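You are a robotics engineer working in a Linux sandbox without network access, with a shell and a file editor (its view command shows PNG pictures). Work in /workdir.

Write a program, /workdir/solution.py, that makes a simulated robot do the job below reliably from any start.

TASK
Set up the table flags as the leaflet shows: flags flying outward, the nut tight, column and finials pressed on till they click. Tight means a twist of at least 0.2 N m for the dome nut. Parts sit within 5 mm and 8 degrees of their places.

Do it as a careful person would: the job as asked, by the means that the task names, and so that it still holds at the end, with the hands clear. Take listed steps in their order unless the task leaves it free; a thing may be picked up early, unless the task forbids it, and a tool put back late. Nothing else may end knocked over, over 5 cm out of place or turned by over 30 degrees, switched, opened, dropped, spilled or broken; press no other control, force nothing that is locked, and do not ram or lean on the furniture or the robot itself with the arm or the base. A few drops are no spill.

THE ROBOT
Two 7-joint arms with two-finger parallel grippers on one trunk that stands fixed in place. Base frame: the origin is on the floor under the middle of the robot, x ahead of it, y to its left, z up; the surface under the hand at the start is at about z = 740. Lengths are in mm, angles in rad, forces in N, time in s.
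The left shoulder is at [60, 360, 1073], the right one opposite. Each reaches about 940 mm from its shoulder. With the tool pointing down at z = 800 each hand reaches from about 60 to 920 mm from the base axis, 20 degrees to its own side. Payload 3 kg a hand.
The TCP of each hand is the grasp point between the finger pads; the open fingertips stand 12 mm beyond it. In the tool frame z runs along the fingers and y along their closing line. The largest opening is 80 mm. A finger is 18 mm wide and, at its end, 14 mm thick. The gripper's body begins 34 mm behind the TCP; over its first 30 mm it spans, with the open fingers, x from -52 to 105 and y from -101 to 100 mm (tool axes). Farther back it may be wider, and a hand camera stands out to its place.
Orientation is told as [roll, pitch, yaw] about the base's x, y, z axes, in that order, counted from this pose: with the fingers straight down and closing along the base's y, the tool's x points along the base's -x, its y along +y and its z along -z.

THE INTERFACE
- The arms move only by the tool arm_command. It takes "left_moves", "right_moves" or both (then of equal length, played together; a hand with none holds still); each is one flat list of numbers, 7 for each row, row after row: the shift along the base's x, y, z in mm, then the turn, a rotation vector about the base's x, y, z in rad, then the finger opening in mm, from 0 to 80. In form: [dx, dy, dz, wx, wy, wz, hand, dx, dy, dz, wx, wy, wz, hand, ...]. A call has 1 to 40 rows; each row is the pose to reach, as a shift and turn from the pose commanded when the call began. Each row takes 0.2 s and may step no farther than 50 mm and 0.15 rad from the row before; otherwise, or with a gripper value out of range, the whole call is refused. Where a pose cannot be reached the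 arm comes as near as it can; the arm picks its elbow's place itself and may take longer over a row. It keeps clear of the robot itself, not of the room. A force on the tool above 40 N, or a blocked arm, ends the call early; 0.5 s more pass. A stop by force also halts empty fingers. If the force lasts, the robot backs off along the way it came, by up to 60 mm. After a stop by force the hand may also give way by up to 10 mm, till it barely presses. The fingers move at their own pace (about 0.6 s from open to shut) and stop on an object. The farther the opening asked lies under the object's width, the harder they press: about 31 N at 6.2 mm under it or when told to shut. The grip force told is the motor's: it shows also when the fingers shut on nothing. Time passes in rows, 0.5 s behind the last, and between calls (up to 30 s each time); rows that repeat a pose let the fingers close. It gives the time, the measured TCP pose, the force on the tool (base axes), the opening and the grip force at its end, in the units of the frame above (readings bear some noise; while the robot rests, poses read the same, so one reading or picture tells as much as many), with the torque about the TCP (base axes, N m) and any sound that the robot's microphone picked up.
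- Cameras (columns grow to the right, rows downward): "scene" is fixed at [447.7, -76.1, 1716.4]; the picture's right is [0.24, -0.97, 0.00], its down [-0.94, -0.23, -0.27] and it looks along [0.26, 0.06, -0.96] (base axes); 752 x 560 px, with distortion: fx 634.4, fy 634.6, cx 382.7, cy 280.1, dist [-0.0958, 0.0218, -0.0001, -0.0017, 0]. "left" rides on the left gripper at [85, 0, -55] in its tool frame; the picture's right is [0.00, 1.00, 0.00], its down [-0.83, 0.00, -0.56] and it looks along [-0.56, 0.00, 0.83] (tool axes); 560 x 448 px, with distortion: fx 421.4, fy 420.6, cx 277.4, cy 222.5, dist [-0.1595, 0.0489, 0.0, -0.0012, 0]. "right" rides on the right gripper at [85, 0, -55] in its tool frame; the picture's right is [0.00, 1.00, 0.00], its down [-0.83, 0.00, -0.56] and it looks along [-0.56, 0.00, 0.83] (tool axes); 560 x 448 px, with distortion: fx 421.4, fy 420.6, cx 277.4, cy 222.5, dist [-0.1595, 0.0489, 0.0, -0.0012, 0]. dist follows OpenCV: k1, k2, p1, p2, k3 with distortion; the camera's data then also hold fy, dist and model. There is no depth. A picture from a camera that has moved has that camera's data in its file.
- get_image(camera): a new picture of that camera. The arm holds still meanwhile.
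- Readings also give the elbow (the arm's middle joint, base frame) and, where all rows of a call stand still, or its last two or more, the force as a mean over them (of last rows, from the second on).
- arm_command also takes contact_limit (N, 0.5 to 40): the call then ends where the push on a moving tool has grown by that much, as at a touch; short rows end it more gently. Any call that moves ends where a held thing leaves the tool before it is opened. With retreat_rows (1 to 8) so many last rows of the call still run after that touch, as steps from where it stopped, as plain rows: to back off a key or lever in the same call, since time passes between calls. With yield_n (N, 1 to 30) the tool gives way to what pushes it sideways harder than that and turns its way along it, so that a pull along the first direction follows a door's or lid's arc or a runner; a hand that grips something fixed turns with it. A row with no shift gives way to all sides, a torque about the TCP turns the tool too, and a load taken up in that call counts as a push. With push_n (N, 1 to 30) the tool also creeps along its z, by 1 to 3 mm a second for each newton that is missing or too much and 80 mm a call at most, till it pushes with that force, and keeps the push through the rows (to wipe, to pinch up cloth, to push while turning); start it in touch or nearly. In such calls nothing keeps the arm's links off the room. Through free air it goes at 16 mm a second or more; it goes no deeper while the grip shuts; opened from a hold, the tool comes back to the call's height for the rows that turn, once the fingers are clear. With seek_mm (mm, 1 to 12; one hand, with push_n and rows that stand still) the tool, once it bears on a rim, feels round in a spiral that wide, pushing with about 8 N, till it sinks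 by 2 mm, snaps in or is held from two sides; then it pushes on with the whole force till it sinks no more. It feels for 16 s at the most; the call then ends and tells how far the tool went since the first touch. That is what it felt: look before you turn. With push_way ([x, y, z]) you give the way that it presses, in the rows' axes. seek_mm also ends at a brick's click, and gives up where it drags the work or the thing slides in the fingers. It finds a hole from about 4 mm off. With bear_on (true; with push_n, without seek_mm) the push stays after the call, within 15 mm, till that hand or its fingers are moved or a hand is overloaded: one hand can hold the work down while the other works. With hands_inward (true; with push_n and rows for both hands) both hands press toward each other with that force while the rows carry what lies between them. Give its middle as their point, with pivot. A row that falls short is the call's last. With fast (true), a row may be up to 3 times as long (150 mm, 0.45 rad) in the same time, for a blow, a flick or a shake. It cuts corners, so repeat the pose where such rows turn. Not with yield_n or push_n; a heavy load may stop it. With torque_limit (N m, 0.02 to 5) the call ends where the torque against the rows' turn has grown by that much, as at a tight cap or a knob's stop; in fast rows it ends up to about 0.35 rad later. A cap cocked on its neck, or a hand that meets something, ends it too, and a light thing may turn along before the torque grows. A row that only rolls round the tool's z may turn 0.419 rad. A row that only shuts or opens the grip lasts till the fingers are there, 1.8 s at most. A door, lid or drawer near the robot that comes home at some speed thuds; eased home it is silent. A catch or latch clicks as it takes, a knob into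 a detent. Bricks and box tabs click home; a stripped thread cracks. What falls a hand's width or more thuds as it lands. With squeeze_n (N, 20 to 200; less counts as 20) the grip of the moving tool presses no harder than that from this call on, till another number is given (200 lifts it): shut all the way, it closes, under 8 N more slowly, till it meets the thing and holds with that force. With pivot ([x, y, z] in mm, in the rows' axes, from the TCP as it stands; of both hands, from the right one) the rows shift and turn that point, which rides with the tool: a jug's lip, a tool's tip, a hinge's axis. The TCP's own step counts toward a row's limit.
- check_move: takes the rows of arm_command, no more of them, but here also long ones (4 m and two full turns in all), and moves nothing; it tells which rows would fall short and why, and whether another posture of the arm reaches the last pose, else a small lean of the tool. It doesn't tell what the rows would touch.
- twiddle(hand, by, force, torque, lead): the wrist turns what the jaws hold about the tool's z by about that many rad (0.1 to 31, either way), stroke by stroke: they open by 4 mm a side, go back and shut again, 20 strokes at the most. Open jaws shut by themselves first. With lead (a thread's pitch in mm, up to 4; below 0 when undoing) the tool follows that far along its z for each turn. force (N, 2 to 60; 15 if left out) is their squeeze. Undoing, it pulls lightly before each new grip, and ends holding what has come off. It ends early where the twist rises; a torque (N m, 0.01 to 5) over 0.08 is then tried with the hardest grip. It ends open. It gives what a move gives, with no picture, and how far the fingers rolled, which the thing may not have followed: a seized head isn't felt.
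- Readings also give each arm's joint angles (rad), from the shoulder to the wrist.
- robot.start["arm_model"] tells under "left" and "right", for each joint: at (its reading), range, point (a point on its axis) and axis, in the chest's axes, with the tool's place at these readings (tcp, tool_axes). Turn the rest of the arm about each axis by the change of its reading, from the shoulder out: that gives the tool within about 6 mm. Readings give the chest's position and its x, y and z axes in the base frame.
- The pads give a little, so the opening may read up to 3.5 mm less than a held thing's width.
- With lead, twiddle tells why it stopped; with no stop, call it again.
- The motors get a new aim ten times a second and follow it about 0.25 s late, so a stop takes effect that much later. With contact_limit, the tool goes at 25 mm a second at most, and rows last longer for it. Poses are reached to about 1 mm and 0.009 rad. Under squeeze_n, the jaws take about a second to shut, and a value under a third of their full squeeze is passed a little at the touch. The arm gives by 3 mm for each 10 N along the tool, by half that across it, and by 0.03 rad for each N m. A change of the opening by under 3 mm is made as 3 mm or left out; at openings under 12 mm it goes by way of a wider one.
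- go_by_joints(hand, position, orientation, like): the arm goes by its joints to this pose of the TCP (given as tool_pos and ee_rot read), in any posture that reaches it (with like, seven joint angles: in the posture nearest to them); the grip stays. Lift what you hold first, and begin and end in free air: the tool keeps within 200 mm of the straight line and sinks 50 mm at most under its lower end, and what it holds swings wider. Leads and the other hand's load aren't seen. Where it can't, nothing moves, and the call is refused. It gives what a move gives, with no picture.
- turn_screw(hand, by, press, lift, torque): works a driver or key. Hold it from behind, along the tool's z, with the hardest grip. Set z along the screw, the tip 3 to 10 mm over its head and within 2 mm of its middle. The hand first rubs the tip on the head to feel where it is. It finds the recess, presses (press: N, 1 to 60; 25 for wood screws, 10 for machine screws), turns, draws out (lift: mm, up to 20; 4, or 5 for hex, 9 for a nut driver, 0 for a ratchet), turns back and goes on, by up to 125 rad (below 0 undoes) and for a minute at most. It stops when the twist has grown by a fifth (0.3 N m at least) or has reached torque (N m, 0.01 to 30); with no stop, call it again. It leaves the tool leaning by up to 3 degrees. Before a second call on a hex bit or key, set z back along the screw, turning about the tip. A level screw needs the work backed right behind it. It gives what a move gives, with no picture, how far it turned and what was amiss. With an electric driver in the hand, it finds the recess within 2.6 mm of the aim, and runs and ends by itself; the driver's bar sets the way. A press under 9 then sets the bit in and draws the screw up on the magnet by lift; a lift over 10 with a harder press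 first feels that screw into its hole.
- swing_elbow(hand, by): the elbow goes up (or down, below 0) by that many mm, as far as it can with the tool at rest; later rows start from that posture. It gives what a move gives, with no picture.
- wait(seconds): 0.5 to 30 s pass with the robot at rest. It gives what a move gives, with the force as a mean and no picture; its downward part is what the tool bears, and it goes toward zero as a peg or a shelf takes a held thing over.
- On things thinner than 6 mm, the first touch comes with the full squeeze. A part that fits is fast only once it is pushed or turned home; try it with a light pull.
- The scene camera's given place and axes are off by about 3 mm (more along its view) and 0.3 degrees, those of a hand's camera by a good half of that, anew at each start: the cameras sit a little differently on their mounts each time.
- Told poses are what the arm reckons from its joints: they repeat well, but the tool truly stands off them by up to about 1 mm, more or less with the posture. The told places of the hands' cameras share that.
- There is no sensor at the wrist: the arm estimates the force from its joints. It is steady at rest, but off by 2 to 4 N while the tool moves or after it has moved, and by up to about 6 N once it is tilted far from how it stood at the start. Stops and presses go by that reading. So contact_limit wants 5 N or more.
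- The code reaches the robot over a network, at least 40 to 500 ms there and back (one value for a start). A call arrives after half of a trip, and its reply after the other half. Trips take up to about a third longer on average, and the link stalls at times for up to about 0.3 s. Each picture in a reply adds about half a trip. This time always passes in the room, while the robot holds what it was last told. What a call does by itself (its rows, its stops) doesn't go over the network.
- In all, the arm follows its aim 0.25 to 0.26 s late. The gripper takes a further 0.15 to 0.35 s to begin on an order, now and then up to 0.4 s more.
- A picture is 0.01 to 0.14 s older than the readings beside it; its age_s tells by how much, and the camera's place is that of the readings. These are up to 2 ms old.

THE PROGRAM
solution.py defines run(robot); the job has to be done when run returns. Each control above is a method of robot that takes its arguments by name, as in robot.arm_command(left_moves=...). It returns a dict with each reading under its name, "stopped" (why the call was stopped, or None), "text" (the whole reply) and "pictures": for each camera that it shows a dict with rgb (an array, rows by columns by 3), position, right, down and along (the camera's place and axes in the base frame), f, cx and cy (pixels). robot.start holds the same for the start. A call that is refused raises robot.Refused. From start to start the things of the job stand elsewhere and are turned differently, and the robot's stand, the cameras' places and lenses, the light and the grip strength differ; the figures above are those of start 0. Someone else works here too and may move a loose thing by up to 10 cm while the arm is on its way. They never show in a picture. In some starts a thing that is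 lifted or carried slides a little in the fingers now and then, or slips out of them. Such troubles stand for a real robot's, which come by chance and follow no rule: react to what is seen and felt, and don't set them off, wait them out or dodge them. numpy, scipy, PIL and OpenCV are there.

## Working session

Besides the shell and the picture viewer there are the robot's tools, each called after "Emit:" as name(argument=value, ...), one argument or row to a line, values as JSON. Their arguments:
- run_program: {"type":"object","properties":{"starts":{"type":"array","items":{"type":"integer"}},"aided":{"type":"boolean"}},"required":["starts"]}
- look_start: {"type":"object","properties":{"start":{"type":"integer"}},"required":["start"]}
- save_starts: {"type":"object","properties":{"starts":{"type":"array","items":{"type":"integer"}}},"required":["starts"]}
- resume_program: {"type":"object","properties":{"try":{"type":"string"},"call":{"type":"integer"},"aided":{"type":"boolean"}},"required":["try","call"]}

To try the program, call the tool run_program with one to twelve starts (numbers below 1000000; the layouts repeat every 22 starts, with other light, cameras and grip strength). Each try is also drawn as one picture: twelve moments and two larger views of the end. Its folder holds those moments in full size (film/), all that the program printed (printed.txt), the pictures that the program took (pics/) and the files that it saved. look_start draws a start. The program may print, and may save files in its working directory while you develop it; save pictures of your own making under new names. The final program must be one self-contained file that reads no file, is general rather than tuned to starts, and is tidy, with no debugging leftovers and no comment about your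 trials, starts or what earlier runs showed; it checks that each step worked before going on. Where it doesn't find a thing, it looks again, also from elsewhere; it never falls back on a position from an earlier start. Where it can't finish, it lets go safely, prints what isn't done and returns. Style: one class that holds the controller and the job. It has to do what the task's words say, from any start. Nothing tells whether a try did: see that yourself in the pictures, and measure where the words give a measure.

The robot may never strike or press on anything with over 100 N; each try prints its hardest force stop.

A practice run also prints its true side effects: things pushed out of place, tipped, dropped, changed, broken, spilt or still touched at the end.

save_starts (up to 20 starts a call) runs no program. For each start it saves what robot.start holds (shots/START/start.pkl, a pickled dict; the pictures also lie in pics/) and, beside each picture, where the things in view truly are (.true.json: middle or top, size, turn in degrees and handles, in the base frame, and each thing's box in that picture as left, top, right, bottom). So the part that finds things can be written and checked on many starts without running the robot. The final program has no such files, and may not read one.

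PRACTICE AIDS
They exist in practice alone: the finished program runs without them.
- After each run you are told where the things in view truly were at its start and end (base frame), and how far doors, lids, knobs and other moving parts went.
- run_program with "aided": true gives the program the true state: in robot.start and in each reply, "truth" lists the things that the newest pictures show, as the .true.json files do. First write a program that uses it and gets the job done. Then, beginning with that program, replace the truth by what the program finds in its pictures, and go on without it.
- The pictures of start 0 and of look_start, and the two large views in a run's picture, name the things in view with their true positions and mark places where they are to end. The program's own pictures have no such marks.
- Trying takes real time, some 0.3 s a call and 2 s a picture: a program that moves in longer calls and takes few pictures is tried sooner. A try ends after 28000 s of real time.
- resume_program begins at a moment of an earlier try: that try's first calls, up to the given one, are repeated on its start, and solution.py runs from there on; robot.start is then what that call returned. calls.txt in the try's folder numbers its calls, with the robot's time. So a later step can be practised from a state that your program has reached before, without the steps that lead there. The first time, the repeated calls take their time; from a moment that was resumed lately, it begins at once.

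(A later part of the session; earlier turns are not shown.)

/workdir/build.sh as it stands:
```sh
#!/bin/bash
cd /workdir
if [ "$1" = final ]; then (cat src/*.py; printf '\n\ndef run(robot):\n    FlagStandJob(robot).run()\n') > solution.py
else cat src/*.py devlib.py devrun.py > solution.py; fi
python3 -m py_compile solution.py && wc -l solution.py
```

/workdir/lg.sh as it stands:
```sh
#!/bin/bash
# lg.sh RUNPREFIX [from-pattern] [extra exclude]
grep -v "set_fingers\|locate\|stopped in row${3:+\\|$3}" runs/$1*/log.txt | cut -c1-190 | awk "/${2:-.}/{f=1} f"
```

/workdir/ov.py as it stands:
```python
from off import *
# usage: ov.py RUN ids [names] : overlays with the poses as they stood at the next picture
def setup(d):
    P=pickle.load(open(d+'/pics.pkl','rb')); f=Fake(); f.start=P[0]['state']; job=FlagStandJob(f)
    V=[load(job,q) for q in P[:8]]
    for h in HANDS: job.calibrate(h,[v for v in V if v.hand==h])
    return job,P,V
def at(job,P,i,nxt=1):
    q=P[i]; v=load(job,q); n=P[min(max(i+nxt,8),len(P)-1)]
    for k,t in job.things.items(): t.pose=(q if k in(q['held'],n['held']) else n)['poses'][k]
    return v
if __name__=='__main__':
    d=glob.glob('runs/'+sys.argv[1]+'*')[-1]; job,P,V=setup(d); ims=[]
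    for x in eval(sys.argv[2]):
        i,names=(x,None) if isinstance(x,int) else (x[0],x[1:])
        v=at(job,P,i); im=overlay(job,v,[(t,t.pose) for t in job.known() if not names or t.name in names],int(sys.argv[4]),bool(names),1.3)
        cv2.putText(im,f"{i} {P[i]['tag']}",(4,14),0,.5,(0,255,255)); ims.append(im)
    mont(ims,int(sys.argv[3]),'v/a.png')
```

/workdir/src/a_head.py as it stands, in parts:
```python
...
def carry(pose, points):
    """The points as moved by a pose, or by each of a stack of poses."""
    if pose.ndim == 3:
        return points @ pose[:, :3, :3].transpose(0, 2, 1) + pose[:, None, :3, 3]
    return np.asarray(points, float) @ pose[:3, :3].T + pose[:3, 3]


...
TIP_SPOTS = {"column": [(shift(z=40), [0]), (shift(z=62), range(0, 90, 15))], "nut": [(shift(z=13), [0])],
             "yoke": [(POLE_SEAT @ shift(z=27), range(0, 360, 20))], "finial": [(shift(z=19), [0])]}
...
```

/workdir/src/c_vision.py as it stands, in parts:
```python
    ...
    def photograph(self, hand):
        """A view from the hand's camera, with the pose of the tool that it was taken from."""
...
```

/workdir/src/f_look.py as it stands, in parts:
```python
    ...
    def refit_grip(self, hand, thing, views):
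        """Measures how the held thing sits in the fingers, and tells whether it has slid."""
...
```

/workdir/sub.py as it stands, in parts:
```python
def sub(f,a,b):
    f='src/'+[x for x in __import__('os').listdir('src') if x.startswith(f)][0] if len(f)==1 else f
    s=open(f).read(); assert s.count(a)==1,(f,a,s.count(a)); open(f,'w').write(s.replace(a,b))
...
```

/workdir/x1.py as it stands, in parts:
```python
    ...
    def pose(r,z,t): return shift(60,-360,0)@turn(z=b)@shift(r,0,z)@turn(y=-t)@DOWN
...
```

```bash
cd /workdir && cat src/b_shapes.py src/c_vision.py
```

```text
    # ------------------------------------------------------------------ shapes

    @staticmethod
    def solid(rings, pose=SAME, colour=None):
        """A convex solid through a stack of rings of points, with its faces and edges."""
        rings = carry(pose, rings)
        levels, n = rings.shape[:2]
        corners = rings.reshape(-1, 3)
        sides = list(product(range(levels - 1), range(n)))
        quads = [(k * n + i, k * n + (i + 1) % n, (k + 1) * n + (i + 1) % n, (k + 1) * n + i) for k, i in sides]
        quads += [tuple(k * n + j * n // 4 + n // 8 for j in range(4)) for k in (0, levels - 1)]
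        quads = corners[np.array(quads)]
        normals = unit(np.cross(quads[:, 2] - quads[:, 0], quads[:, 3] - quads[:, 1]))
        normals *= np.sign(((quads[:, 0] - corners.mean(0)) * normals).sum(1))[:, None]
        edges = [(k * n + i, (k + 1) * n + i, k * n + i, k * n + (i - 1) % n) for k, i in sides]
        edges += [(k * n + i, k * n + (i + 1) % n, (k - 1) * n + i if k else len(sides),
                   k * n + i if k < levels - 1 else len(sides) + 1) for k, i in product(range(levels), range(n))]
        edges = np.array(edges)
        return Record(corners=corners, quads=quads, normals=normals, levels=(normals * quads[:, 0]).sum(1),
                      edges=edges, sharp=(normals[edges[:, 2]] * normals[edges[:, 3]]).sum(1) < 0.8,
                      middle=corners.mean(0), radius=norm(corners - corners.mean(0), axis=1).max(), colour=colour)

    def block(self, levels, pose=SAME, colour=None):
        """A stack of rectangles, each given as (z, half length, half width)."""
        return self.solid([[(a, b, z), (-a, b, z), (-a, -b, z), (a, -b, z)] for z, a, b in levels], pose, colour)

    def lathe(self, levels, pose=SAME, colour=None):
        """A stack of circles, each given as (z, radius)."""
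        a = np.radians(np.arange(0, 360, 15))
        return self.solid([np.c_[r * np.cos(a), r * np.sin(a), np.full(len(a), z)] for z, r in levels], pose, colour)

    def plate(self, levels, x, y, colour):
        """A stack of rectangles with round corners about (x, y) and its mirror images, each given as (z, radius)."""
        a = np.radians(np.concatenate([np.linspace(0, 90, 6) + 90 * k for k in range(4)]))
        centres = np.repeat([(x, y, 0), (-x, y, 0), (-x, -y, 0), (x, -y, 0)], 6, 0)
        return self.solid([centres + np.c_[r * np.cos(a), r * np.sin(a), np.full(len(a), z)] for z, r in levels],
                          colour=colour)

    @staticmethod
    def skin(solid, gap):
        """Points spread over a solid's surface."""
        points = [solid.corners]
        for a, b, c, d in solid.quads:
            u = np.linspace(0, 1, int(norm(b - a) / gap) + 2)[:, None, None]
            v = np.linspace(0, 1, int(norm(d - a) / gap) + 2)[None, :, None]
            points.append(((a + u * (b - a)) * (1 - v) + (d + u * (c - d)) * v).reshape(-1, 3))
        points = np.concatenate(points)
        return points[np.unique(np.round(points / (0.6 * gap)), axis=0, return_index=True)[1]]

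    def make_things(self):
        block, lathe = self.block, self.lathe
        socket = [turn(z=a) @ shift(44, 0, 1.7) @ turn(y=12) for a in (0, 180)]
        shapes = {
            "base": [self.plate([(0, 8), (16.6, 8), (17.6, 7.6), (18, 6.6)], 77, 42, "grey"),
                     block([(0, 5, 5), (12.4, 5, 5), (14, 3.7, 3.7)], BASE_SEATS["column"])]
                    + [block([(0, 44.9, 1.9), (7, 44.9, 1.9), (10.5, 44.9, 0.9)], BASE_SEATS["sign"] @ shift(y=y), "gold")
                       for y in (-5.4, 5.4)]
                    + [block([(0, 1.9, 3.5), (7, 1.9, 3.5), (10.5, 0.9, 3.5)], BASE_SEATS["sign"] @ shift(x))
                       for x in (-42.8, 42.8)],
            "column": [block([(0, 9.8, 9.8), (44.6, 9.8, 9.8)]),
                       block([(44.6, 5, 5), (53.9, 5, 5), (55.8, 3.5, 3.5)], colour="silver"),
                       lathe([(55.8, 2.9), (64.5, 2.9), (66, 2)], colour="silver")],
            "yoke": [block([(0, 37.7, 10), (11.5, 37.7, 10)], colour="gold"), block([(11, 5.2, 5.2), (11.55, 5.2, 5.2)])]
                    + [lathe([(0, 8.4), (37.6, 8.4)], pose, "gold") for pose in socket],
            "nut": [lathe([(0, 13.1), (11.7, 13.1)]), lathe([(11.7, 13.1), (18, 8.5), (19.6, 1)], colour="silver")],
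            "sign": [block([(0, 40, 3), (36, 40, 3)], colour="pale")],
            "leaflet": [block([(0, 210, 96.5), (265, 210, 1)])]}
        for hand, colour in zip(HANDS, ("blue", "red")):
            shapes[hand + " finial"] = [lathe([(0, 6.9), (12.4, 6.9), (14.5, 4.5)], colour="gold"),
                                        lathe([(14.5, 4.5), (19.3, 6.7), (31.3, 0.8)], colour="gold")]
            shapes[hand + " pole"] = [lathe([(88, 6.5), (COLLAR_TOP, 6.5)], colour="gold"),
                                      lathe([(0, 3), (POLE_SHOULDER, 3)], colour="silver"),
                                      lathe([(POLE_SHOULDER, 2), (189.6, 2)])]
            shapes[hand + " flag"] = [lathe([(0, 6), (75, 6)], colour=colour),
                                      block([(0, 55, 1.5), (75, 55, 1.5)], shift(61), colour)]
            shapes[hand + " holder"] = [block([(0, 75, 70), (12, 75, 70)], colour="beech"),
                                        lathe([(0, 9), (24, 9)], HOLDER_SOCKET[hand]),
                                        lathe([(0, 2.5), (35, 2.5)], HOLDER_PIN[hand])]
        shapes["left holder"] += [block([(0, 30, 2.5), (10, 30, 2.5)], HOLDER_SLOT @ shift(y=y)) for y in (-6, 6)]
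        things = {}
        for name, solids in shapes.items():
            skins = [self.skin(s, np.clip(s.radius / 12, 3, 14)) for s in solids]
            points = np.concatenate([self.skin(s, np.clip(s.radius / 9, 6, 18)) for s in solids])
            middle = (points.min(0) + points.max(0)) / 2
            boxes = np.array([(s.corners.min(0), s.corners.max(0)) for s in solids])
            marks = [(s.colour, s.middle + (0.85 if s.radius > 50 else 0.6) * (spread(skin, 4 + s.radius // 8) - s.middle))
                     for s, skin in zip(solids, skins) if s.colour]
            kind = name.split()[-1]
            things[name] = Record(name=name, kind=kind, solids=solids, boxes=boxes, points=points, marks=marks,
                                  middle=middle, radius=norm(points - middle, axis=1).max(), period=PERIOD.get(kind, 360),
                                  enough=0.13 if kind in ("column", "nut") else 0.25,
                                  pose=None, score=0, on=None, grip=None, taken=None, fitted=False, lost_at=None, tries=0, moves=0)
        things["leaflet"].marks = [("pale", grid(x=(200, 40))[:, :3] + [0, -92, 12])]
        things["sign"].marks = [(colour, grid(x=(32, 8))[:, :3] + z * UP)
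                                for colour, z in (("blue", 4.5), ("pale", 13), ("pale", 32))]
        return things

    @staticmethod
    def hidden(solids, points, eye):
        """Which of the points the solids hide from the eye."""
        result = np.zeros(len(points), bool)
        rays = unit(points - eye)
        for solid in solids:
            near = ~result & (norm(np.cross(rays, solid.middle - eye), axis=1) < solid.radius)
            if near.any():
                a = points[near] @ solid.normals.T - solid.levels + 0.04
                b = eye @ solid.normals.T - solid.levels + 0.04
                t = a / np.where(a == b, 1e-9, a - b)
                result[near] = ~((a > 0) & (b > 0)).any(1) & (np.where(a > 0, t, 0).max(1) < np.where(b > 0, t, 1).min(1))
        return result

    def outline(self, solids, eye, gap):
        """Points on the edges that show from the eye, with their directions and weights."""
        starts, spans = [], []
        for solid in solids:
            front = solid.normals @ eye > solid.levels
            one, other = front[solid.edges[:, 2]], front[solid.edges[:, 3]]
            edges = solid.edges[(one != other) | (solid.sharp & one)]
            starts.append(solid.corners[edges[:, 0]])
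            spans.append(solid.corners[edges[:, 1]] - starts[-1])
        starts, spans = np.concatenate(starts), np.concatenate(spans)
        seen = norm(np.cross(spans, unit(starts - eye)), axis=1) / gap
        counts = np.maximum(1, np.round(seen)).astype(int)
        edge = np.repeat(np.arange(len(counts)), counts)
        along = (np.arange(len(edge)) - (np.cumsum(counts) - counts)[edge] + 0.5) / counts[edge]
        points = starts[edge] + spans[edge] * along[:, None]
        keep = ~self.hidden(solids, points, eye)
        return points[keep], unit(spans)[edge][keep], (seen / counts)[edge][keep]


    # ---------------------------------------------------------------- pictures

    def photograph(self, hand):
        """A view from the hand's camera, with the pose of the tool that it was taken from."""
        picture = self.robot.get_image(camera=hand)["pictures"][hand]
        told = shift(*picture["position"])
        told[:3, :3] = Rotation.from_matrix(np.c_[picture["right"], picture["down"], picture["along"]]).as_matrix()
        tool = told @ inv(MOUNT)
        self.offset[hand] = tool[:3, 3] - self.reading[hand + "_tool_pos"]
        self.set_tool(hand, tool)
        view = Record(hand=hand, tool=tool, pose=tool @ self.mount[hand], rgb=picture["rgb"].astype(np.float32),
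                      focal=np.array([picture["f"], picture.get("fy", picture["f"])]),
                      centre=np.array([picture["cx"], picture["cy"]]), dist=picture.get("dist", np.zeros(5)),
                      width=self.reading[hand + "_width"])
        if hand in self.table_colour:
            self.develop(view)
        return view

    @staticmethod
    def project(view, points, camera=None):
        camera = view.pose if camera is None else camera
        local = (points - camera[:3, 3]) @ camera[:3, :3]
        x, y = (np.clip(local[..., i] / np.maximum(local[..., 2], 1), -3, 3) for i in (0, 1))
        k1, k2, p1, p2, k3 = view.dist
        r = x * x + y * y
        gain = 1 + r * (k1 + r * (k2 + r * k3)) + 2 * (p1 * y + p2 * x)
        return np.stack([x * gain + p2 * r, y * gain + p1 * r], -1) * view.focal + view.centre

    @staticmethod
    def lookup(image, pixels):
        """The image's values at the nearest pixels."""
        height, width = image.shape[:2]
        pixels = (pixels + 0.5).astype(int)
        return image[pixels[..., 1].clip(0, height - 1), pixels[..., 0].clip(0, width - 1)]

    @staticmethod
    def profiles(image, pixels, normals, reach):
        """The image's slope across edges, every half pixel."""
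        steps = np.arange(-reach - 1, reach + 1.1, 0.5)
        values = 0
        for aside in (-1.5, 0, 1.5):
            at = (pixels + aside * normals[:, ::-1] * [-1, 1])[:, None] + normals[:, None] * steps[:, None]
            values = values + cv2.remap(image, at.astype(np.float32), None, cv2.INTER_CUBIC,
                                        borderMode=cv2.BORDER_REPLICATE) / 3
        return steps[1:-1], values[:, 2:] - values[:, :-2]

    def calibrate(self, hand, views):
        """Finds how the camera sits from the open pads in its pictures, and its colour cast from the table."""
        spans = np.repeat(PAD_EDGES[:, 1] - PAD_EDGES[:, 0], 12, 0)
        points = np.repeat(PAD_EDGES[:, 0], 12, 0) + spans * np.tile(np.linspace(0, 1, 12), 4)[:, None]
        points, spans = np.r_[points, points * [1, -1, 1]], np.r_[spans, spans * [-1, 1, -1]]
        grey = cv2.GaussianBlur(np.mean([np.sqrt(v.rgb.mean(2) + 10) for v in views], 0), (0, 0), 0.8)
        lens = views[0]
        ways = self.project(lens, points + 0.01 * spans, MOUNT) - self.project(lens, points, MOUNT)
        normals = unit(ways[:, ::-1] * [1, -1])
        shifts = grid(x=(6, 0.5), y=(6, 0.5), z=(6, 0.5))[:, :3]
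        pixels = self.project(lens, points - shifts[:, None], MOUNT)
        contrast = self.lookup(grey, pixels + 2 * normals) - self.lookup(grey, pixels - 2 * normals)
        mount = shift(*shifts[np.tanh(contrast / 2).mean(1).argmax()]) @ MOUNT
        free = np.eye(6)[[0, 1, 2, 5]]
        for _ in range(5):
            pixels = self.project(lens, points, mount)
            steps, slopes = self.profiles(grey, pixels, normals, 3)
            peaks = np.maximum(slopes - 0.6 * slopes.max(1, keepdims=True), 0) + 1e-9
            misses = (peaks * steps).sum(1) / peaks.sum(1)
            weights = slopes.max(1).clip(0, 0.6) / np.sqrt(0.3 + np.abs(misses))
            effect = np.stack([((self.project(lens, points, mount @ m) - pixels) * normals).sum(1) * 10
                               for m in motion(0.1 * free)], 1)
            mount = mount @ motion(np.linalg.lstsq(effect * weights[:, None], misses * weights, rcond=None)[0] @ free)
        self.mount[hand] = mount
        samples = []
        for view in views:
            view.pose = view.tool @ mount
            pixels = self.project(view, grid(x=(170, 8), y=(340, 8))[:, :3] + [690, 20, TABLE])
            samples.append(self.lookup(view.rgb, pixels)[self.lookup(self.open_area(view), pixels) > 0])
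        self.table_colour[hand] = np.median(np.concatenate(samples), 0)
        for view in views:
            self.develop(view)

    def measure_table(self, views):
        """Finds the table's front edge and its right end, beyond which the floor shows."""
        def edge(line, across):
            return line[np.cumsum(self.colour_shares([("table", across[:, :3])], SAME, views, line) - 0.4).argmin()]
        front = edge(grid(x=(130, 2))[:, :3] + [550, 80, TABLE], grid(y=(250, 10)))[0]
        self.corner = np.array([front, edge(grid(y=(250, 2))[:, :3] + [front + 30, -300, TABLE], grid(x=(20, 4)))[1]])

    def inland(self, points):
        """How far the points are from the table's edges, seen from above."""
        return (points[..., :2] - self.corner).min(-1)

    def table_places(self, step):
        places = grid(x=(340, step), y=(480, step))[:, :3] + [810, 0, TABLE]
        return places[self.inland(places) > -step]

    def open_area(self, view):
        """The mask of the picture without its rim and the fingers."""
        mask = np.zeros(view.rgb.shape[:2], np.uint8)
        mask[1:-1, 1:-1] = 1
        for low, high in self.finger_boxes(view.width):
            pixels = self.project(view, carry(view.tool, list(product(*zip(low, high)))))
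            cv2.fillConvexPoly(mask, cv2.convexHull(np.round(pixels).astype(np.int32)), 0)
        return cv2.erode(mask, np.ones((5, 5), np.uint8))

    def develop(self, view):
        """Adds to a view its maps of colours and of edge directions."""
        rgb = view.rgb * (100 / self.table_colour[view.hand]).astype(np.float32)
        view.open = self.open_area(view)
        red, green, blue = cv2.split(np.log(cv2.GaussianBlur(rgb, (0, 0), 1.2) + 4))
        warm, yellow, light = red - green, green - blue, green - np.log(104)
        tint = warm + yellow
        grey = (tint > -0.55) & (tint < -0.19)
        masks = {"grey": grey, "silver": grey & (light > -0.15), "blue": tint < -0.55,
                 "red": warm > 0.42, "gold": (yellow > 0.33) & (warm < 0.35), "pale": (tint > -0.4) & (tint < -0.07),
                 "beech": (tint > 0.1) & (warm < 0.3) & (yellow < 0.33), "table": (tint > -0.14) & (light > -0.6)}
        view.colours = {name: mask * view.open for name, mask in masks.items()}
        view.tones = cv2.GaussianBlur(np.sqrt(rgb + 10), (0, 0), 0.8) @ TONES
        dx, dy = (cv2.Sobel(view.tones, -1, *order, scale=0.125) for order in ((1, 0), (0, 1)))
        xx, xy, yy = (dx * dx).sum(2), (dx * dy).sum(2), (dy * dy).sum(2)
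        view.edges = cv2.GaussianBlur(np.dstack([xx - yy, 2 * xy]) / (xx + yy + FAINT ** 2)[..., None], (0, 0), 0.8)
        view.edges = (view.edges[..., 0] + 1j * view.edges[..., 1]) * view.open

    def shrunk(self, view, times):
        """A coarser copy of a view."""
        rgb = cv2.resize(view.rgb, None, fx=1 / times, fy=1 / times, interpolation=cv2.INTER_AREA)
        view = Record(**{**vars(view), "rgb": rgb, "focal": view.focal / times, "centre": (view.centre + 0.5) / times - 0.5})
        self.develop(view)
        return view

    # ----------------------------------------------------------- finding things

    def in_sight(self, view, points, things):
        """Which points of these things no other known thing hides."""
        result = np.ones(len(points), bool)
        eye = view.pose[:3, 3]
        rays = unit(points - eye)
        for other in self.known(but=things):
            pose = view.tool @ other.grip if other is self.held[view.hand] else other.pose
            near = norm(np.cross(rays, carry(pose, other.middle) - eye), axis=1) < other.radius
            if near.any():
                back = inv(pose)
                result[near] &= ~self.hidden(other.solids, carry(back, points[near]), carry(back, eye))
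        return result

    def edges_seen(self, thing, pose, view, gap):
        """The thing's visible edge points, about gap pixels apart, their pixels, normals there and weights."""
        eye = carry(inv(pose), view.pose[:3, 3])
        points, ways, weights = self.outline(thing.solids, eye, gap * norm(eye - thing.middle) / view.focal[0])
        ahead, points = carry(pose, points + 0.1 * ways), carry(pose, points)
        keep = self.in_sight(view, points, [thing])
        pixels = self.project(view, points[keep])
        normals = unit((self.project(view, ahead[keep]) - pixels)[:, ::-1] * [1, -1])
        return points[keep], pixels, normals, weights[keep]

    def facing(self, thing, pose, views):
        """The views that have the thing in their picture."""
        points = carry(pose, thing.points[::7])
        return [view for view in views if self.lookup(view.open, self.project(view, points)).any()]

    def edge_scores(self, thing, pose, views, moves=SAME[None]):
        """How well the pictures show the thing's edges after each of the small moves, from 0 to 1."""
        total, count = np.zeros(len(moves)), 3
        for view in self.facing(thing, pose, views):
            points, _, normals, weights = self.edges_seen(thing, pose, view, np.clip(thing.radius / 12, 3, 12))
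            pixels = self.project(view, carry(moves, points))
            total += (self.lookup(view.edges, pixels) @ (weights * (normals @ [1, -1j]) ** 2)).real
            count = count + self.lookup(view.open, pixels) @ weights
        return total / count

    def colour_shares(self, marks, pose, views, shifts=np.zeros((1, 3))):
        """Which share of the marks has its colour in the pictures after each of the shifts."""
        total, count = np.zeros(len(shifts)), 0.25 * sum(len(points) for _, points in marks)
        for (colour, points), view in product(marks, views):
            pixels = self.project(view, carry(pose, points) + shifts[:, None])
            total += self.lookup(view.colours[colour], pixels).sum(1)
            count = count + self.lookup(view.open, pixels).sum(1)
        return total / count

    def judge(self, thing, pose, views):
        """How well edges and colours together show the thing at this pose, from 0 to 1."""
        hits, count = 1, 2
        for (colour, points), view in product(thing.marks, views):
            points = carry(pose, points)
            pixels = self.project(view, points[self.in_sight(view, points, [thing])])
            hits += self.lookup(view.colours[colour], pixels).sum()
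            count += self.lookup(view.open, pixels).sum()
        return self.edge_scores(thing, pose, views)[0] * min(1, 0.3 + 1.4 * hits / count)

    def match(self, view, pixels, normals, width):
        """How far the picture's edges are from the pixels, within about that width, and how far to trust it."""
        steps, slopes = self.profiles(view.tones, pixels, normals, int(2.5 * width + 1))
        slopes = norm(slopes, axis=2)
        before, at, after = slopes[:, :-2], slopes[:, 1:-1], slopes[:, 2:]
        peak = (at >= before) & (at > after)
        misses = steps[1:-1] + 0.25 * peak * (before - after) / np.minimum(before - 2 * at + after, -1e-6)
        trust = peak * at ** 2 / (at ** 2 + FAINT ** 2) * np.exp(-0.5 * (misses / width) ** 2)
        return (trust * misses).sum(1) / (trust.sum(1) + 1e-9), trust.max(1)

    def fit(self, things, views, frame, freedom, widths=(3, 2, 1.5, 1, 1, 1)):
        """The move that lays the things, given with their poses, on the edges in the pictures.

        The freedom tells how far they may be off along and about the axes of the frame.
        """
        six = np.zeros(6)
        pairs = [(thing, pose, view) for thing, pose in things for view in self.facing(thing, pose, views)]
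        for width in widths:
            move = frame @ motion(six) @ inv(frame)
            nudges = frame @ motion(six + 0.02 * np.eye(6)) @ inv(frame) @ inv(move)
            stiffness = np.diag(1 / np.square(freedom))
            pull = -stiffness @ six
            for thing, pose, view in pairs:
                seen = self.edges_seen(thing, move @ pose, view, 3)
                points, pixels, normals, weights = (a[self.lookup(view.open, seen[1]) > 0] for a in seen)
                if not len(points):
                    continue
                misses, trust = self.match(view, pixels, normals, width)
                weights = weights * trust
                effect = ((self.project(view, carry(nudges, points)) - pixels) * normals).sum(2) / 0.02
                stiffness += effect * weights @ effect.T
                pull += effect @ (weights * misses)
            six += np.linalg.solve(stiffness, pull)
        return frame @ motion(six) @ inv(frame)

    def best_nearby(self, thing, pose, views, frame, sixes):
        """The best edge score and pose among small motions along and about the axes of the frame."""
        moves = frame @ motion(sixes) @ inv(frame)
        scores = self.edge_scores(thing, pose, views, moves) - 0.005 * norm(sixes, axis=1)
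        return scores.max(), moves[scores.argmax()] @ pose

    def hunt(self, thing, pose, views, frame, reach, times, count=10):
        """The best score and pose within a wide reach along and about the axes of the frame, from coarse views on."""
        coarse = [self.shrunk(view, times) for view in views]
        shares = np.random.default_rng(0).uniform(-1, 1, (1000 * count, 6))
        scores = self.edge_scores(thing, pose, coarse, frame @ motion(shares * reach) @ inv(frame))
        found = []
        for _ in range(count):
            best = shares[scores.argmax()]
            scores[norm((shares - best) * np.greater(reach, 1), axis=1) < 0.3] = -1
            near = frame @ motion(best * reach)
            guess = near @ inv(frame) @ pose
            guess = self.fit([(thing, guess)], coarse, near, np.divide(reach, 2), (2, 1.5, 1)) @ guess
            guess = self.fit([(thing, guess)], views, near, np.divide(reach, 2)) @ guess
            found.append((self.judge(thing, guess, views), guess))
        return max(found, key=first)

    def likely_poses(self, thing, views, rest, places, yaws):
        """Rows of score, x, y, z and yaw where the thing, resting so, has its colour and its surroundings don't."""
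        colour, marks = thing.marks[0]
        extent = carry(rest, thing.points)
        low, high = extent.min(0) - [8, 8, 0], extent.max(0) + [8, 8, 0]
        level = max(carry(rest, marks)[:, 2].min() - 5, low[2]) if thing.radius < 50 else low[2]
        ring = [(*(low + (high - low) * [i / 3, j / 3, 0])[:2], level)
                for i, j in product(range(4), repeat=2) if i * j % 3 == 0]
        places = places[self.colour_shares([(colour, [marks.mean(0)])], rest, views, places) > 0.4]
        for other in self.known(but=[thing]):
            places = places[self.gaps_to(other, places + (low[2] + 5) * UP) > 2]
        rows = []
        for yaw in yaws:
            scores = (self.colour_shares(thing.marks, turn(z=yaw) @ rest, views, places)
                      - 0.7 * self.colour_shares([(colour, ring)], turn(z=yaw), views, places))
            rows.append(np.c_[scores, places, np.full(len(places), yaw)])
        rows = np.concatenate(rows)
        return rows[rows[:, 0] > rows[:, 0].max(initial=0) - 0.25]

    def scan(self, thing, views, rest, around=SAME, reach=np.inf, swing=180):
        """Rough scores and poses of a thing that rests so somewhere on the table."""
        step = 3 if thing.kind == "pole" else np.clip(thing.radius / 12, 3, 8)
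        places = self.table_places(step)
        places = places[(norm((places - around[:3, 3])[:, :2], axis=1) < reach) & (places[:, 0] < 950 + thing.radius)]
        rest = shift(*-carry(rest, thing.marks[0][1].mean(0))[:2]) @ rest
        notch = np.degrees(step / norm(carry(rest, thing.points)[:, :2], axis=1).max())
        half = min(swing, thing.period / 2 if abs(rest[2, 2]) > 0.99 else 180)
        rows = self.likely_poses(thing, views, rest, places, heading(around[:, 0]) + np.arange(-half, half, notch))
        fine = min(0.4 * step, 1.8)
        near = grid(x=(1.6 * step, fine), y=(1.6 * step, fine), rz=(min(half, 1.2 * notch), notch * fine / step))
        found = []
        while len(rows) and len(found) < (12 if thing.radius > 50 else 60):
            _, *place, yaw = rows[rows[:, 0].argmax()]
            found.append(self.best_nearby(thing, shift(*place) @ turn(z=yaw) @ rest, views, shift(*place), near))
            rows = rows[(norm(rows[:, 1:4] - place, axis=1) > 2.1 * step) | (np.abs(wrap(rows[:, 4] - yaw)) > 1.5 * notch)]
        return sorted(found, key=first, reverse=True)

    def search(self, thing, views, rest=SAME, **limits):
        """The best scores and poses of a thing that rests so somewhere on the table."""
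        poses = [self.fit([(thing, pose)], views, shift(*pose[:3, 3]), ON_TABLE) @ pose
                 for _, pose in self.scan(thing, views, rest, **limits)[:3]]
        return [(self.judge(thing, pose, views), pose) for pose in poses]

    def has_room(self, thing, pose):
        """Whether a thing could be at this pose without running through the table or other things."""
        points = carry(pose, thing.points[::5])
        return points[:, 2].min() > TABLE - 3 and all((self.gaps_to(other, points) < 0.5).mean() < 0.25
                                                      for other in self.known(but=[thing]) if other.kind != "leaflet")

    def search_fallen(self, thing, views, **limits):
        """The best scores and poses of a thing that may stand, lie or lean on the table or on other things."""
        rough, found = [], []
        for (roll, pitch), lift in product(RESTS[thing.kind], (0, 12, 18)):
            rest = turn(x=roll) @ turn(z=pitch * np.sign(roll))
            rest = shift(z=lift - carry(rest, thing.points)[:, 2].min()) @ rest
            rough += [hit for hit in self.scan(thing, views, rest, **limits)[:9] if self.has_room(thing, hit[1])][:3]
        for _, pose in sorted(rough, key=first, reverse=True)[:12]:
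            pose = self.fit([(thing, pose)], views, shift(*pose[:3, 3]), ON_TABLE) @ pose
            found.append((self.judge(thing, pose, views), pose))
        reach, times = ((8, 8, 12, 20, 20, 8), 3) if thing.kind in ("flag", "sign") else ((3, 3, 6, 15, 15, 6), 1)
        for _, pose in sorted(found, key=first, reverse=True)[:3]:
            score, pose = self.hunt(thing, pose, views, shift(*carry(pose, thing.middle)), reach, times, 4)
            found.append((0.88 * score * self.has_room(thing, pose), pose))
        return found
```

```bash
cd /workdir && cat sub.py && python3 - <<'E'
from sub import *
sub('c', '''        for (colour, points), view in product(thing.marks, views):
            points = carry(pose, points)
''', '''        mirrors_room = thing.kind == "pole" and pose[2, 2] > 0.9
        for (colour, points), view in product(thing.marks[:1] if mirrors_room else thing.marks, views):
            points = carry(pose, points)
''')
sub('g', '''            if "snap" not in self.heard and self.refit_grip(hand, thing, [self.photograph(hand)]) \\
                    and (not is_in or norm((inv(aim) @ thing.pose)[:2, 3]) > 8):
''', '''            elif thing.kind in TIP_SPOTS:
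                return aim
            if self.refit_grip(hand, thing, [self.photograph(hand)]) \\
                    and (not is_in or norm((inv(aim) @ thing.pose)[:2, 3]) > 8):
''')
E
./lg.sh 027_start117 . "refresh.*True\|feel.*False\|refit_grip.*False" | head -90
```

```text
def sub(f,a,b):
    f='src/'+[x for x in __import__('os').listdir('src') if x.startswith(f)][0] if len(f)==1 else f
    s=open(f).read(); assert s.count(a)==1,(f,a,s.count(a)); open(f,'w').write(s.replace(a,b))
def between(f,a,b,new):
    import os
    f='src/'+[x for x in os.listdir('src') if x.startswith(f)][0]; s=open(f).read(); i=s.index(a); j=s.index(b,i) if b else len(s)
    open(f,'w').write(s[:i]+new+s[j:])
[0 p0 t0] survey()
[0 p0 t0] sweep()
    [21 p8 t53] choose_site() -> [710.   13.4 740. ]/-90 3.1s
[21 p8 t53] set_aside(column)
[21 p8 t53] pick(column, plan(left,8.1,tilt 0))
[31 p10 t92] put_down(left, column, [570. 375. 740.]/0)
PRINT the column slipped out of the fingers
[32 p10 t93] survey()
[32 p10 t93] sweep()
PRINT the right pole is not where it was
[53 p18 t147] views_of([625.8 378.9 750.8], 155.79, [column])
    [53 p18 t147] find_again(column, [rec,rec]) -> True 21.6s column s=0.76 err [-0.1  0.5 -0.2] 0.0
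    [61 p20 t203] find_again(right pole, [rec,rec]) -> True 51.1s right pole s=0.31 err [-0.1  2.3 -0.1] -0.2
[61 p20 t203] hold_out(column)
[61 p20 t203] set_aside(column)
[61 p20 t203] pick(column, plan(left,17.5,tilt 70))
[71 p22 t255] put_down(left, column, [585.  282.  749.8]/45)
[76 p22 t274] let_go(left, 36, [585.3 348.7 798.9]/90)
[79 p23 t278] hold_out(column)
[79 p23 t278] pick(column, plan(left,15.3,tilt 90))
PRINT the column slipped out of the fingers
[91 p25 t310] survey()
[91 p25 t310] sweep()
[112 p33 t362] views_of([633.2 110.2 749.8], 155.79, [column])
    [112 p33 t362] find_again(column, [rec,rec]) -> True 30.7s column s=0.71 err [-0.4  0.3 -0.2] 0.2
[118 p35 t412] hold_out(column)
[118 p35 t412] pick(column, plan(left,5.8,tilt 90))
[129 p37 t467] set_aside(column)
[129 p37 t467] pick(column, plan(right,6.5,tilt 0))
[138 p39 t482] withdraw(left)
[141 p39 t496] put_down(right, column, [570. -15. 740.]/45)
[144 p39 t503] let_go(right, 36, [571.1 -13.6 822.9]/-135)
[147 p40 t507] set_aside(nut)
[147 p40 t507] pick(nut, plan(left,11.8,tilt 18))
[158 p42 t535] put_down(left, nut, [570. 225. 740.]/-30)
[163 p42 t556] let_go(left, 41, [583.6 217.4 798.8]/150)
[166 p43 t560] place_base()
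[166 p43 t560] pick(base, plan(left,4.3,tilt 0))
[176 p45 t576] put_down(left, base, [710.   13.4 740. ]/-90, 804.00)
    [177 p45 t577] feel(left, [721.9  13.4 767.4]/180, 10, 1.50) -> True  [0.0, 0.9, -4.7] 0.09 10.0 24.1 [721.7  13.4 771.1]
[178 p45 t580] let_go(left, 26, [721.8  13.3 816.1]/180)
[181 p46 t583] install(column)
[181 p46 t583] pick(column, plan(left,1.4,tilt 0))
[191 p48 t599] insert(left, column, [0. 0. 0.]/90)
PRINT the column slipped out of the fingers
[193 p48 t605] survey()
[193 p48 t605] sweep()
    [215 p56 t659] find_again(column, [rec,rec]) -> True 12.3s column s=0.42 err [-0.2  2.1 -0. ] 1.1
[215 p56 t659] install(column)
[215 p56 t659] pick(column, plan(left,2.5,tilt 0))
[226 p58 t715] insert(left, column, [0. 0. 0.]/90)
    [226 p58 t715] line_up(left, column, [0. 0. 0.]/90) -> [721.5  13.4 758. ]/-0 1.9s [2.1, 0.1, -1.0] 0.01 19.6 23.9 [720.5  47.6 823.1]
    [236 p60 t733] feel(left, [721.5  13.3 793.5]/180, 7, 1) -> True  [0.8, 0.8, 1.8] 0.03 19.6 24.3 [721.6  13.5 796.6]
    [231 p60 t721] lower(left, column, [721.5  13.4 758. ]/-0) -> 1.62  [0.8, 0.8, 1.8] 0.03 19.6 24.3 [721.6  13.5 796.6]
   ! 245 ['heard: snap']
    [238 p61 t736] press(left, column, [721.5  13.4 758. ]/-0, 32) -> True  [-1.2, 2.1, 17.5] 0.0 19.6 24.0 [721.6  12.6 795.4]
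[246 p61 t743] let_go(left, 36, [721.6  12.6 837.4]/180)
[249 p62 t748] install(yoke)
[249 p62 t748] pick(yoke, plan(left,5.6,tilt 0))
[257 p64 t760] insert(left, yoke, [ 0. -0.  0.]/-0)
PRINT the yoke slipped out of the fingers
[258 p64 t762] survey()
[258 p64 t762] sweep()
    [279 p72 t815] find_again(yoke, [rec,rec]) -> True 15.0s yoke s=0.93 err [-0.5  2.   0.3] -0.3
[279 p72 t815] install(yoke)
[279 p72 t815] pick(yoke, plan(left,5.3,tilt 0))
[289 p74 t869] insert(left, yoke, [0. 0. 0.]/0)
    [289 p74 t869] line_up(left, yoke, [0. 0. 0.]/0) -> [721.6  13.8 803. ]/-90 2.8s [0.2, 0.2, -2.4] -0.01 19.6 23.9 [754.6  14.2 852. ]
    [294 p76 t878] lower(left, yoke, [721.6  13.8 803. ]/-90) -> 0.27  [-0.7, 0.4, 4.2] 0.01 19.6 23.5 [721.2  12.4 816.6]
[301 p77 t894] let_go(left, 36, [721.5  12.6 858.8]/90)
[304 p78 t899] install(nut)
[304 p78 t899] pick(nut, plan(left,4.2,tilt 0))
[313 p80 t915] insert(left, nut, [0. 0. 0.]/0)
    [313 p80 t915] line_up(left, nut, [0. 0. 0.]/0) -> [721.5  13.7 815. ]/-90 2.0s [-1.5, 0.8, 0.3] 0.17 25.2 24.2 [755.5  13.1 850.9]
    [324 p82 t937] feel(left, [721.5  13.3 826.6]/90, 7, 1) -> True  [-0.6, 0.4, 1.1] 0.02 25.2 24.1 [721.7  13.3 833.8]
    [319 p82 t926] lower(left, nut, [721.5  13.7 815. ]/-90) -> 5.75  [-0.6, 0.4, 1.1] 0.02 25.2 24.1 [721.7  13.3 833.8]
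[326 p83 t939] tighten(left)
[326 p83 t939] screw_on(left)
    [326 p83 t939] roll(left, 120.40, 22, 0.33) -> [120.38,False]  [0.4, 1.1, 1.5] 0.03 25.2 24.0 [721.9  13.2 833.3]
    [328 p83 t943] roll(left, -275.98) -> [-276.18,False]  [1.0, 0.1, -0.1] 0.02 36.2 0.1 [721.8  13.  833. ]
    [331 p83 t949] roll(left, 276.00, 22, 0.77) -> [276.41,False]  [-2.6, 2.2, 0.8] 0.01 24.8 24.1 [721.5  13.4 833.3]
    [333 p83 t954] roll(left, -276.73) -> [-277.32,False]  [1.4, 0.1, -0.4] 0.04 35.8 0.1 [722.3  13.2 832.9]
    [336 p83 t960] roll(left, 276.00, 22, 0.77) -> [276.06,False]  [1.4, 0.9, 0.4] -0.05 24.6 23.8 [721.4  13.1 832.1]
    [338 p83 t965] roll(left, -276.78) -> [-276.98,False]  [0.8, -1.8, -0.3] -0.09 35.6 0.0 [721.3  13.8 832.1]
    [341 p83 t971] roll(left, 276.00, 22, 0.77) -> [276.23,False]  [0.1, 0.4, 0.4] -0.03 25.0 23.0 [721.6  13.1 831.3]
    [343 p83 t975] roll(left, -276.27) -> [-276.40,False]  [0.8, 1.0, -1.4] 0.18 36.0 0.0 [721.8  12.5 831.2]
    [346 p83 t981] roll(left, 276.00, 22, 0.77) -> [276.29,False]  [-0.3, -0.4, 0.1] 0.07 25.2 24.0 [721.7  13.2 830.2]
    [348 p83 t986] roll(left, -276.27) -> [-276.69,False]  [0.4, 1.1, 0.0] 0.11 36.2 0.1 [721.7  13.2 829.8]
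    [351 p83 t992] roll(left, 276.00, 22, 0.77) -> [276.41,False]  [-3.7, -0.5, -0.5] 0.06 25.2 24.1 [721.3  13.6 829.9]
    [353 p83 t997] roll(left, -276.67) -> [-277.49,False]  [1.0, 1.2, 0.6] 0.0 36.2 0.1 [721.7  13.5 829. ]
```

```bash
cd /workdir && export OMP_NUM_THREADS=1 OPENBLAS_NUM_THREADS=1 MALLOC_TRIM_THRESHOLD_=1000000000 MALLOC_MMAP_THRESHOLD_=1000000000 && ./build.sh && cat sv.py | head -40; grep -h "refit_grip.*True" runs/027*/log.txt | grep -v finial | cut -c1-170; grep -h "   !" runs/027*/log.txt | grep -v "snap\|stopped in row" | cut -c1-200 | sed 's/! [0-9]*//' | sort | uniq -c | sort -rn | head -20
```

```text
1848 solution.py
from ov import *
# survey regression: sv.py RUNPREFIX...
from multiprocessing import Pool
def one(d):
    job,P,V=setup(d); job.sweep=lambda:V; T=sum([p['truth'] or [] for p in P[:8]],[]); tp=true_poses(T)
    L=[t for t in T if t['name']=='leaflet' and t['centre'][1]<400]
    if L: tp['leaflet']=[shift(*L[0]['centre'][:2],740)@turn(z=L[0]['yaw'])]
    t0=time.process_time(); out=d[5:]
    try: job.survey()
    except Exception as e: out+=' FAIL '+repr(e)
    for t in job.known():
        U=true_of(tp,t.name,t.pose); e=0 if U is None else norm((carry(U,t.middle)-carry(t.pose,t.middle))[:2]); a=0 if U is None else abs((heading(t.pose[:,0])-heading(U[:,0])+t.period/2)%t.period-t.period/2)
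        out+=f" {t.kind[:2]}{t.score*100:.0f}"+(f"(!{e:.0f},{a:.0f})" if e>3.5 or a>3 else '')
    return out+f' {time.process_time()-t0:.0f}s'
if __name__=='__main__':
    cv2.setNumThreads(1)
    for r in Pool(2).imap(one,sorted(d for p in sys.argv[1:] for d in glob.glob('runs/'+p+'*') if glob.glob(d+'/pics.pkl'))): print(r)
    [264 p51 t628] refit_grip(right, right flag, [rec]) -> True  right flag s=0.63 err [ 1.6 -1.  -1.7] 0.8 [0.1, -0.9, 0.8] -0.15 10.8 43.1 [ 753.2 -186.9 1069.3]
    [92 p22 t223] refit_grip(right, column, [rec]) -> True  column s=0.40 err [-1.6 -1.5 -0. ] -0.4 [-1.4, -0.8, 4.2] 0.03 19.5 44.1 [702.1 -55.4 796.3]
      2     ['heard: thud']
      1     ['right hand out of reach, approached as far as the arm can: row 7 (row 7: joint 3 at its end (1 is at the shoulder); short by 14.0 mm and 0.087 rad)']
      1     ['right hand out of reach, approached as far as the arm can: row 5 (row 5: joint 4 at its end (1 is at the shoulder); short by 11.0 mm and 0.07 rad)']
      1     ['right hand out of reach, approached as far as the arm can: row 18 (row 18: the arm is stretched; short by 4.0 mm and 0.0 rad)']
```

```bash
cd /workdir && export OMP_NUM_THREADS=1 OPENBLAS_NUM_THREADS=1 MALLOC_TRIM_THRESHOLD_=1000000000 MALLOC_MMAP_THRESHOLD_=1000000000 && python3 sv.py 027; grep -l "refit_grip(right, right flag.*True" runs/027*/log.txt; grep -B8 -A14 "refit_grip(right, right flag.*True" runs/027*/log.txt | grep -v "set_fingers" | cut -d' ' -f2- | cut -c1-170;  grep -B5 -A3 "out of reach" runs/027*/log.txt | cut -c10-170 | grep -v set_fingers
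```

```text
027_start110 ba61 co32(!0,3) yo68 nu36 si60 le54 fi49 po49 fl68 ho51 fi40 po37 fl55 ho54 14s
027_start111 ba64 co37 yo71 nu42 si53 le54 fi54 po40 fl71 ho55 fi49 po35 fl57 ho55 11s
027_start112 ba64 co30 yo72 nu41 si64 le76 fi52 po44 fl71 ho49 fi50 po40 fl60 ho57 9s
027_start113 ba65 co29 yo74 nu37 si67 le74 fi44 po43 fl74 ho56 fi42 po42 fl54 ho53 12s
027_start114 ba66 co32 yo69 nu36 si70 le65 fi57 po41 fl68 ho54 fi50 po41 fl61 ho56 11s
027_start115 ba66 co30 yo70 nu41 si66 le68 fi51 po40 fl70 ho52 fi42 po37 fl61 ho58 13s
027_start116 ba64 co41 yo68 nu31 si50 le62 fi45 po44 fl69 ho54 fi44 po30 fl58 ho51 13s
027_start117 ba64 co26(!1,4) yo70 nu36 si65 le68 fi45 po37 fl68 ho54 fi43 po40 fl58 ho53 11s
027_start118 ba67 co35 yo71 nu35 si55 le64 fi50 po43 fl71 ho56 fi49 po36 fl64 ho54 11s
027_start119 ba62 co27 yo67 nu34 si65 le81 fi46 po41 fl69 ho53 fi41 po37 fl55 ho50 12s
027_start120 FAIL Mishap('the right pole is not to be seen') ba60 le63 po45 fl66 ho55 fl47 ho44 8s
027_start121 ba72 co39 yo74 nu39 si69 le63 fi56 po43 fl70 ho61 fi48 po43 fl64 ho64 9s
runs/027_start110/log.txt
   [256 p49 t611] refresh(right flag, [rec]) -> True  right flag s=0.46 err [ 0.3 -0.4  0.5] -0.6
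   [256 p49 t611] feel(right, [ 767.  -205.9  837.1]/-104, 10, 4) -> False  [0.8, 0.6, 2.2] -0.11 28.0 0.0 [ 766.9 -205.9  837. ]
   [258 p50 t614] refresh(right flag, [rec,rec]) -> True  right flag s=0.44 err [ 0.1 -0.5  0.5] -0.7
   [258 p50 t614] feel(right, [ 767.7 -202.5  817.4]/-104, 10, 4) -> False  [0.5, 0.0, 1.8] -0.02 28.0 0.0 [ 767.7 -202.   817.5]
   [260 p50 t619] feel(right, [ 767.7 -202.1  863.5]/-104, 20, 3) -> False  [1.1, 0.4, -0.7] -0.21 10.8 43.0 [ 767.8 -201.9  863.6]
p50 t623] insert(right, right flag, [ 0. -0.  0.]/-0)
   [264 p51 t628] refit_grip(right, right flag, [rec]) -> True  right flag s=0.63 err [ 1.6 -1.  -1.7] 0.8 [0.1, -0.9, 0.8] -0.15 10.8 43.1 [ 753.2 -186.9 1069.3]
   [266 p52 t631] refit_grip(right, right flag, [rec]) -> False  right flag s=0.63 err [ 1.4 -0.2 -1.3] 0.4 [1.3, -0.7, 1.4] -0.01 10.8 42.7 [ 688.7 -162.9 1074.9]
   [266 p52 t631] refit_grip(right, right flag, [rec,rec]) -> False 1.1s right flag s=0.64 err [ 1.4 -0.1 -1.4] 0.3 [1.3, -0.7, 1.4] -0.01 10.8 42.7 [ 688.7 -162.9 1074.9
   [266 p52 t631] refresh(right pole, [rec,rec]) -> True  right pole s=0.34 err [ 1.7  0.6 -0.6] 0.1
   [261 p50 t623] line_up(right, right flag, [ 0. -0.  0.]/-0) -> [ 722.7 -137.5  906.3]/-91 2.5s [1.3, -0.7, 1.4] -0.01 10.8 42.7 [ 688.7 -162.9 1074.9]
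   [266 p52 t631] feel(right, [ 722.4 -174.  1066.3]/-112, 9) -> False  [-0.8, 0.6, 0.8] -0.17 10.8 43.5 [ 722.7 -174.5 1065.9]
   [267 p52 t638] feel(right, [ 722.4 -173.4 1063.4]/-112, 9) -> False  [0.1, 0.3, 0.8] -0.02 10.8 42.6 [ 722.2 -173.4 1063.3]
   [268 p52 t640] feel(right, [ 722.4 -172.9 1061.4]/-112, 9) -> False  [0.4, 0.1, 0.6] 0.06 10.8 43.0 [ 723.  -173.1 1061. ]
   [269 p52 t641] feel(right, [ 722.4 -171.2 1053.6]/-112, 7, 1) -> False  [0.3, -0.6, 1.8] -0.05 10.8 43.0 [ 722.2 -171.  1054.4]
   [270 p52 t644] feel(right, [ 722.5 -153.7  975.5]/-112, 7, 4) -> False  [0.4, -1.5, 2.5] 0.0 10.8 42.8 [ 723.  -153.7  975.4]
   [271 p52 t649] feel(right, [ 722.5 -152.2  969.2]/-112, 7, 1) -> False  [0.4, -1.6, 4.9] -0.11 10.8 43.1 [ 722.6 -152.5  970.4]
   [266 p52 t631] lower(right, right flag, [ 722.7 -137.5  906.3]/-91) -> -0.22  [0.4, -1.6, 4.9] -0.11 10.8 43.1 [ 722.6 -152.5  970.4]
   [273 p53 t651] refit_grip(right, right flag, [rec]) -> False  right flag s=0.62 err [ 0.9 -0.5 -1.6] 0.9 [0.4, -1.6, 4.9] -0.11 10.8 43.1 [ 722.8 -151.7  970.6]
p53 t654] let_go(right, 28, [ 722.3 -161.8 1011.6]/-112)
start110/log.txt-    [434 p105 t1208] find_again(left finial, [rec,rec]) -> True 25.3s left finial s=0.36 err [ 1.2  1.  -0.4] 0.4
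start110/log.txt-[437 p106 t1244] hold_out(left finial)
start110/log.txt-[437 p106 t1244] set_aside(left finial)
start110/log.txt-PRINT no hand can move the left finial
start110/log.txt:   ! 440 ['right hand out of reach, approached as far as the arm can: row 5 (row 5: joint 4 at its end (1 is at the shoulder); short by 11.0 mm 
start110/log.txt:   ! 441 ['right hand out of reach, approached as far as the arm can: row 7 (row 7: joint 3 at its end (1 is at the shoulder); short by 14.0 mm 
start110/log.txt-PRINT the right arm fell short
start110/log.txt-PRINT Not done: the left finial is not fitted, the right finial is not fitted, the sign is not fitted
start110/log.txt-cpu 217.259357117

start121/log.txt-    [550 p121 t1230] refresh(right finial, [rec,rec]) -> True  right finial s=0.59 err [-1.5 -0.4  0.3] -0.1
start121/log.txt-    [550 p121 t1230] feel(right, [585.5 -44.4 755. ]/-141, 10, 4) -> False  [0.1, -0.3, 2.0] 0.13 29.4 0.1 [585.9 -45.7 754.7]
start121/log.txt-    [552 p121 t1234] feel(right, [585.9 -45.6 766.7]/-141, 20, 3) -> False  [0.4, 0.6, -0.2] -0.03 12.7 40.4 [586.2 -44.8 767.1]
start121/log.txt-[553 p121 t1235] insert(right, right finial, [-0.  0.  0.]/165)
start121/log.txt:   ! 555 ['right hand out of reach, approached as far as the arm can: row 18 (row 18: the arm is stretched; short by 4.0 mm and 0.0 rad)']
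start121/log.txt-    [557 p122 t1244] refit_grip(right, right finial, [rec]) -> False  right finial s=0.42 err [-1.8 -0.6 -0.5] 0.3 [0.6, -0.2, -0.1] 0.13 12.7 3
start121/log.txt-    [559 p123 t1247] refit_grip(right, right finial, [rec]) -> False  right finial s=0.33 err [-1.7 -0.8 -0.2] -0.2 [0.7, -1.1, -0.5] 0.1 12.7 4
start121/log.txt-    [559 p123 t1247] refit_grip(right, right finial, [rec,rec]) -> False  right finial s=0.39 err [-1.8 -0.6 -0.3] -0.2 [0.7, -1.1, -0.5] 0.1 12
```

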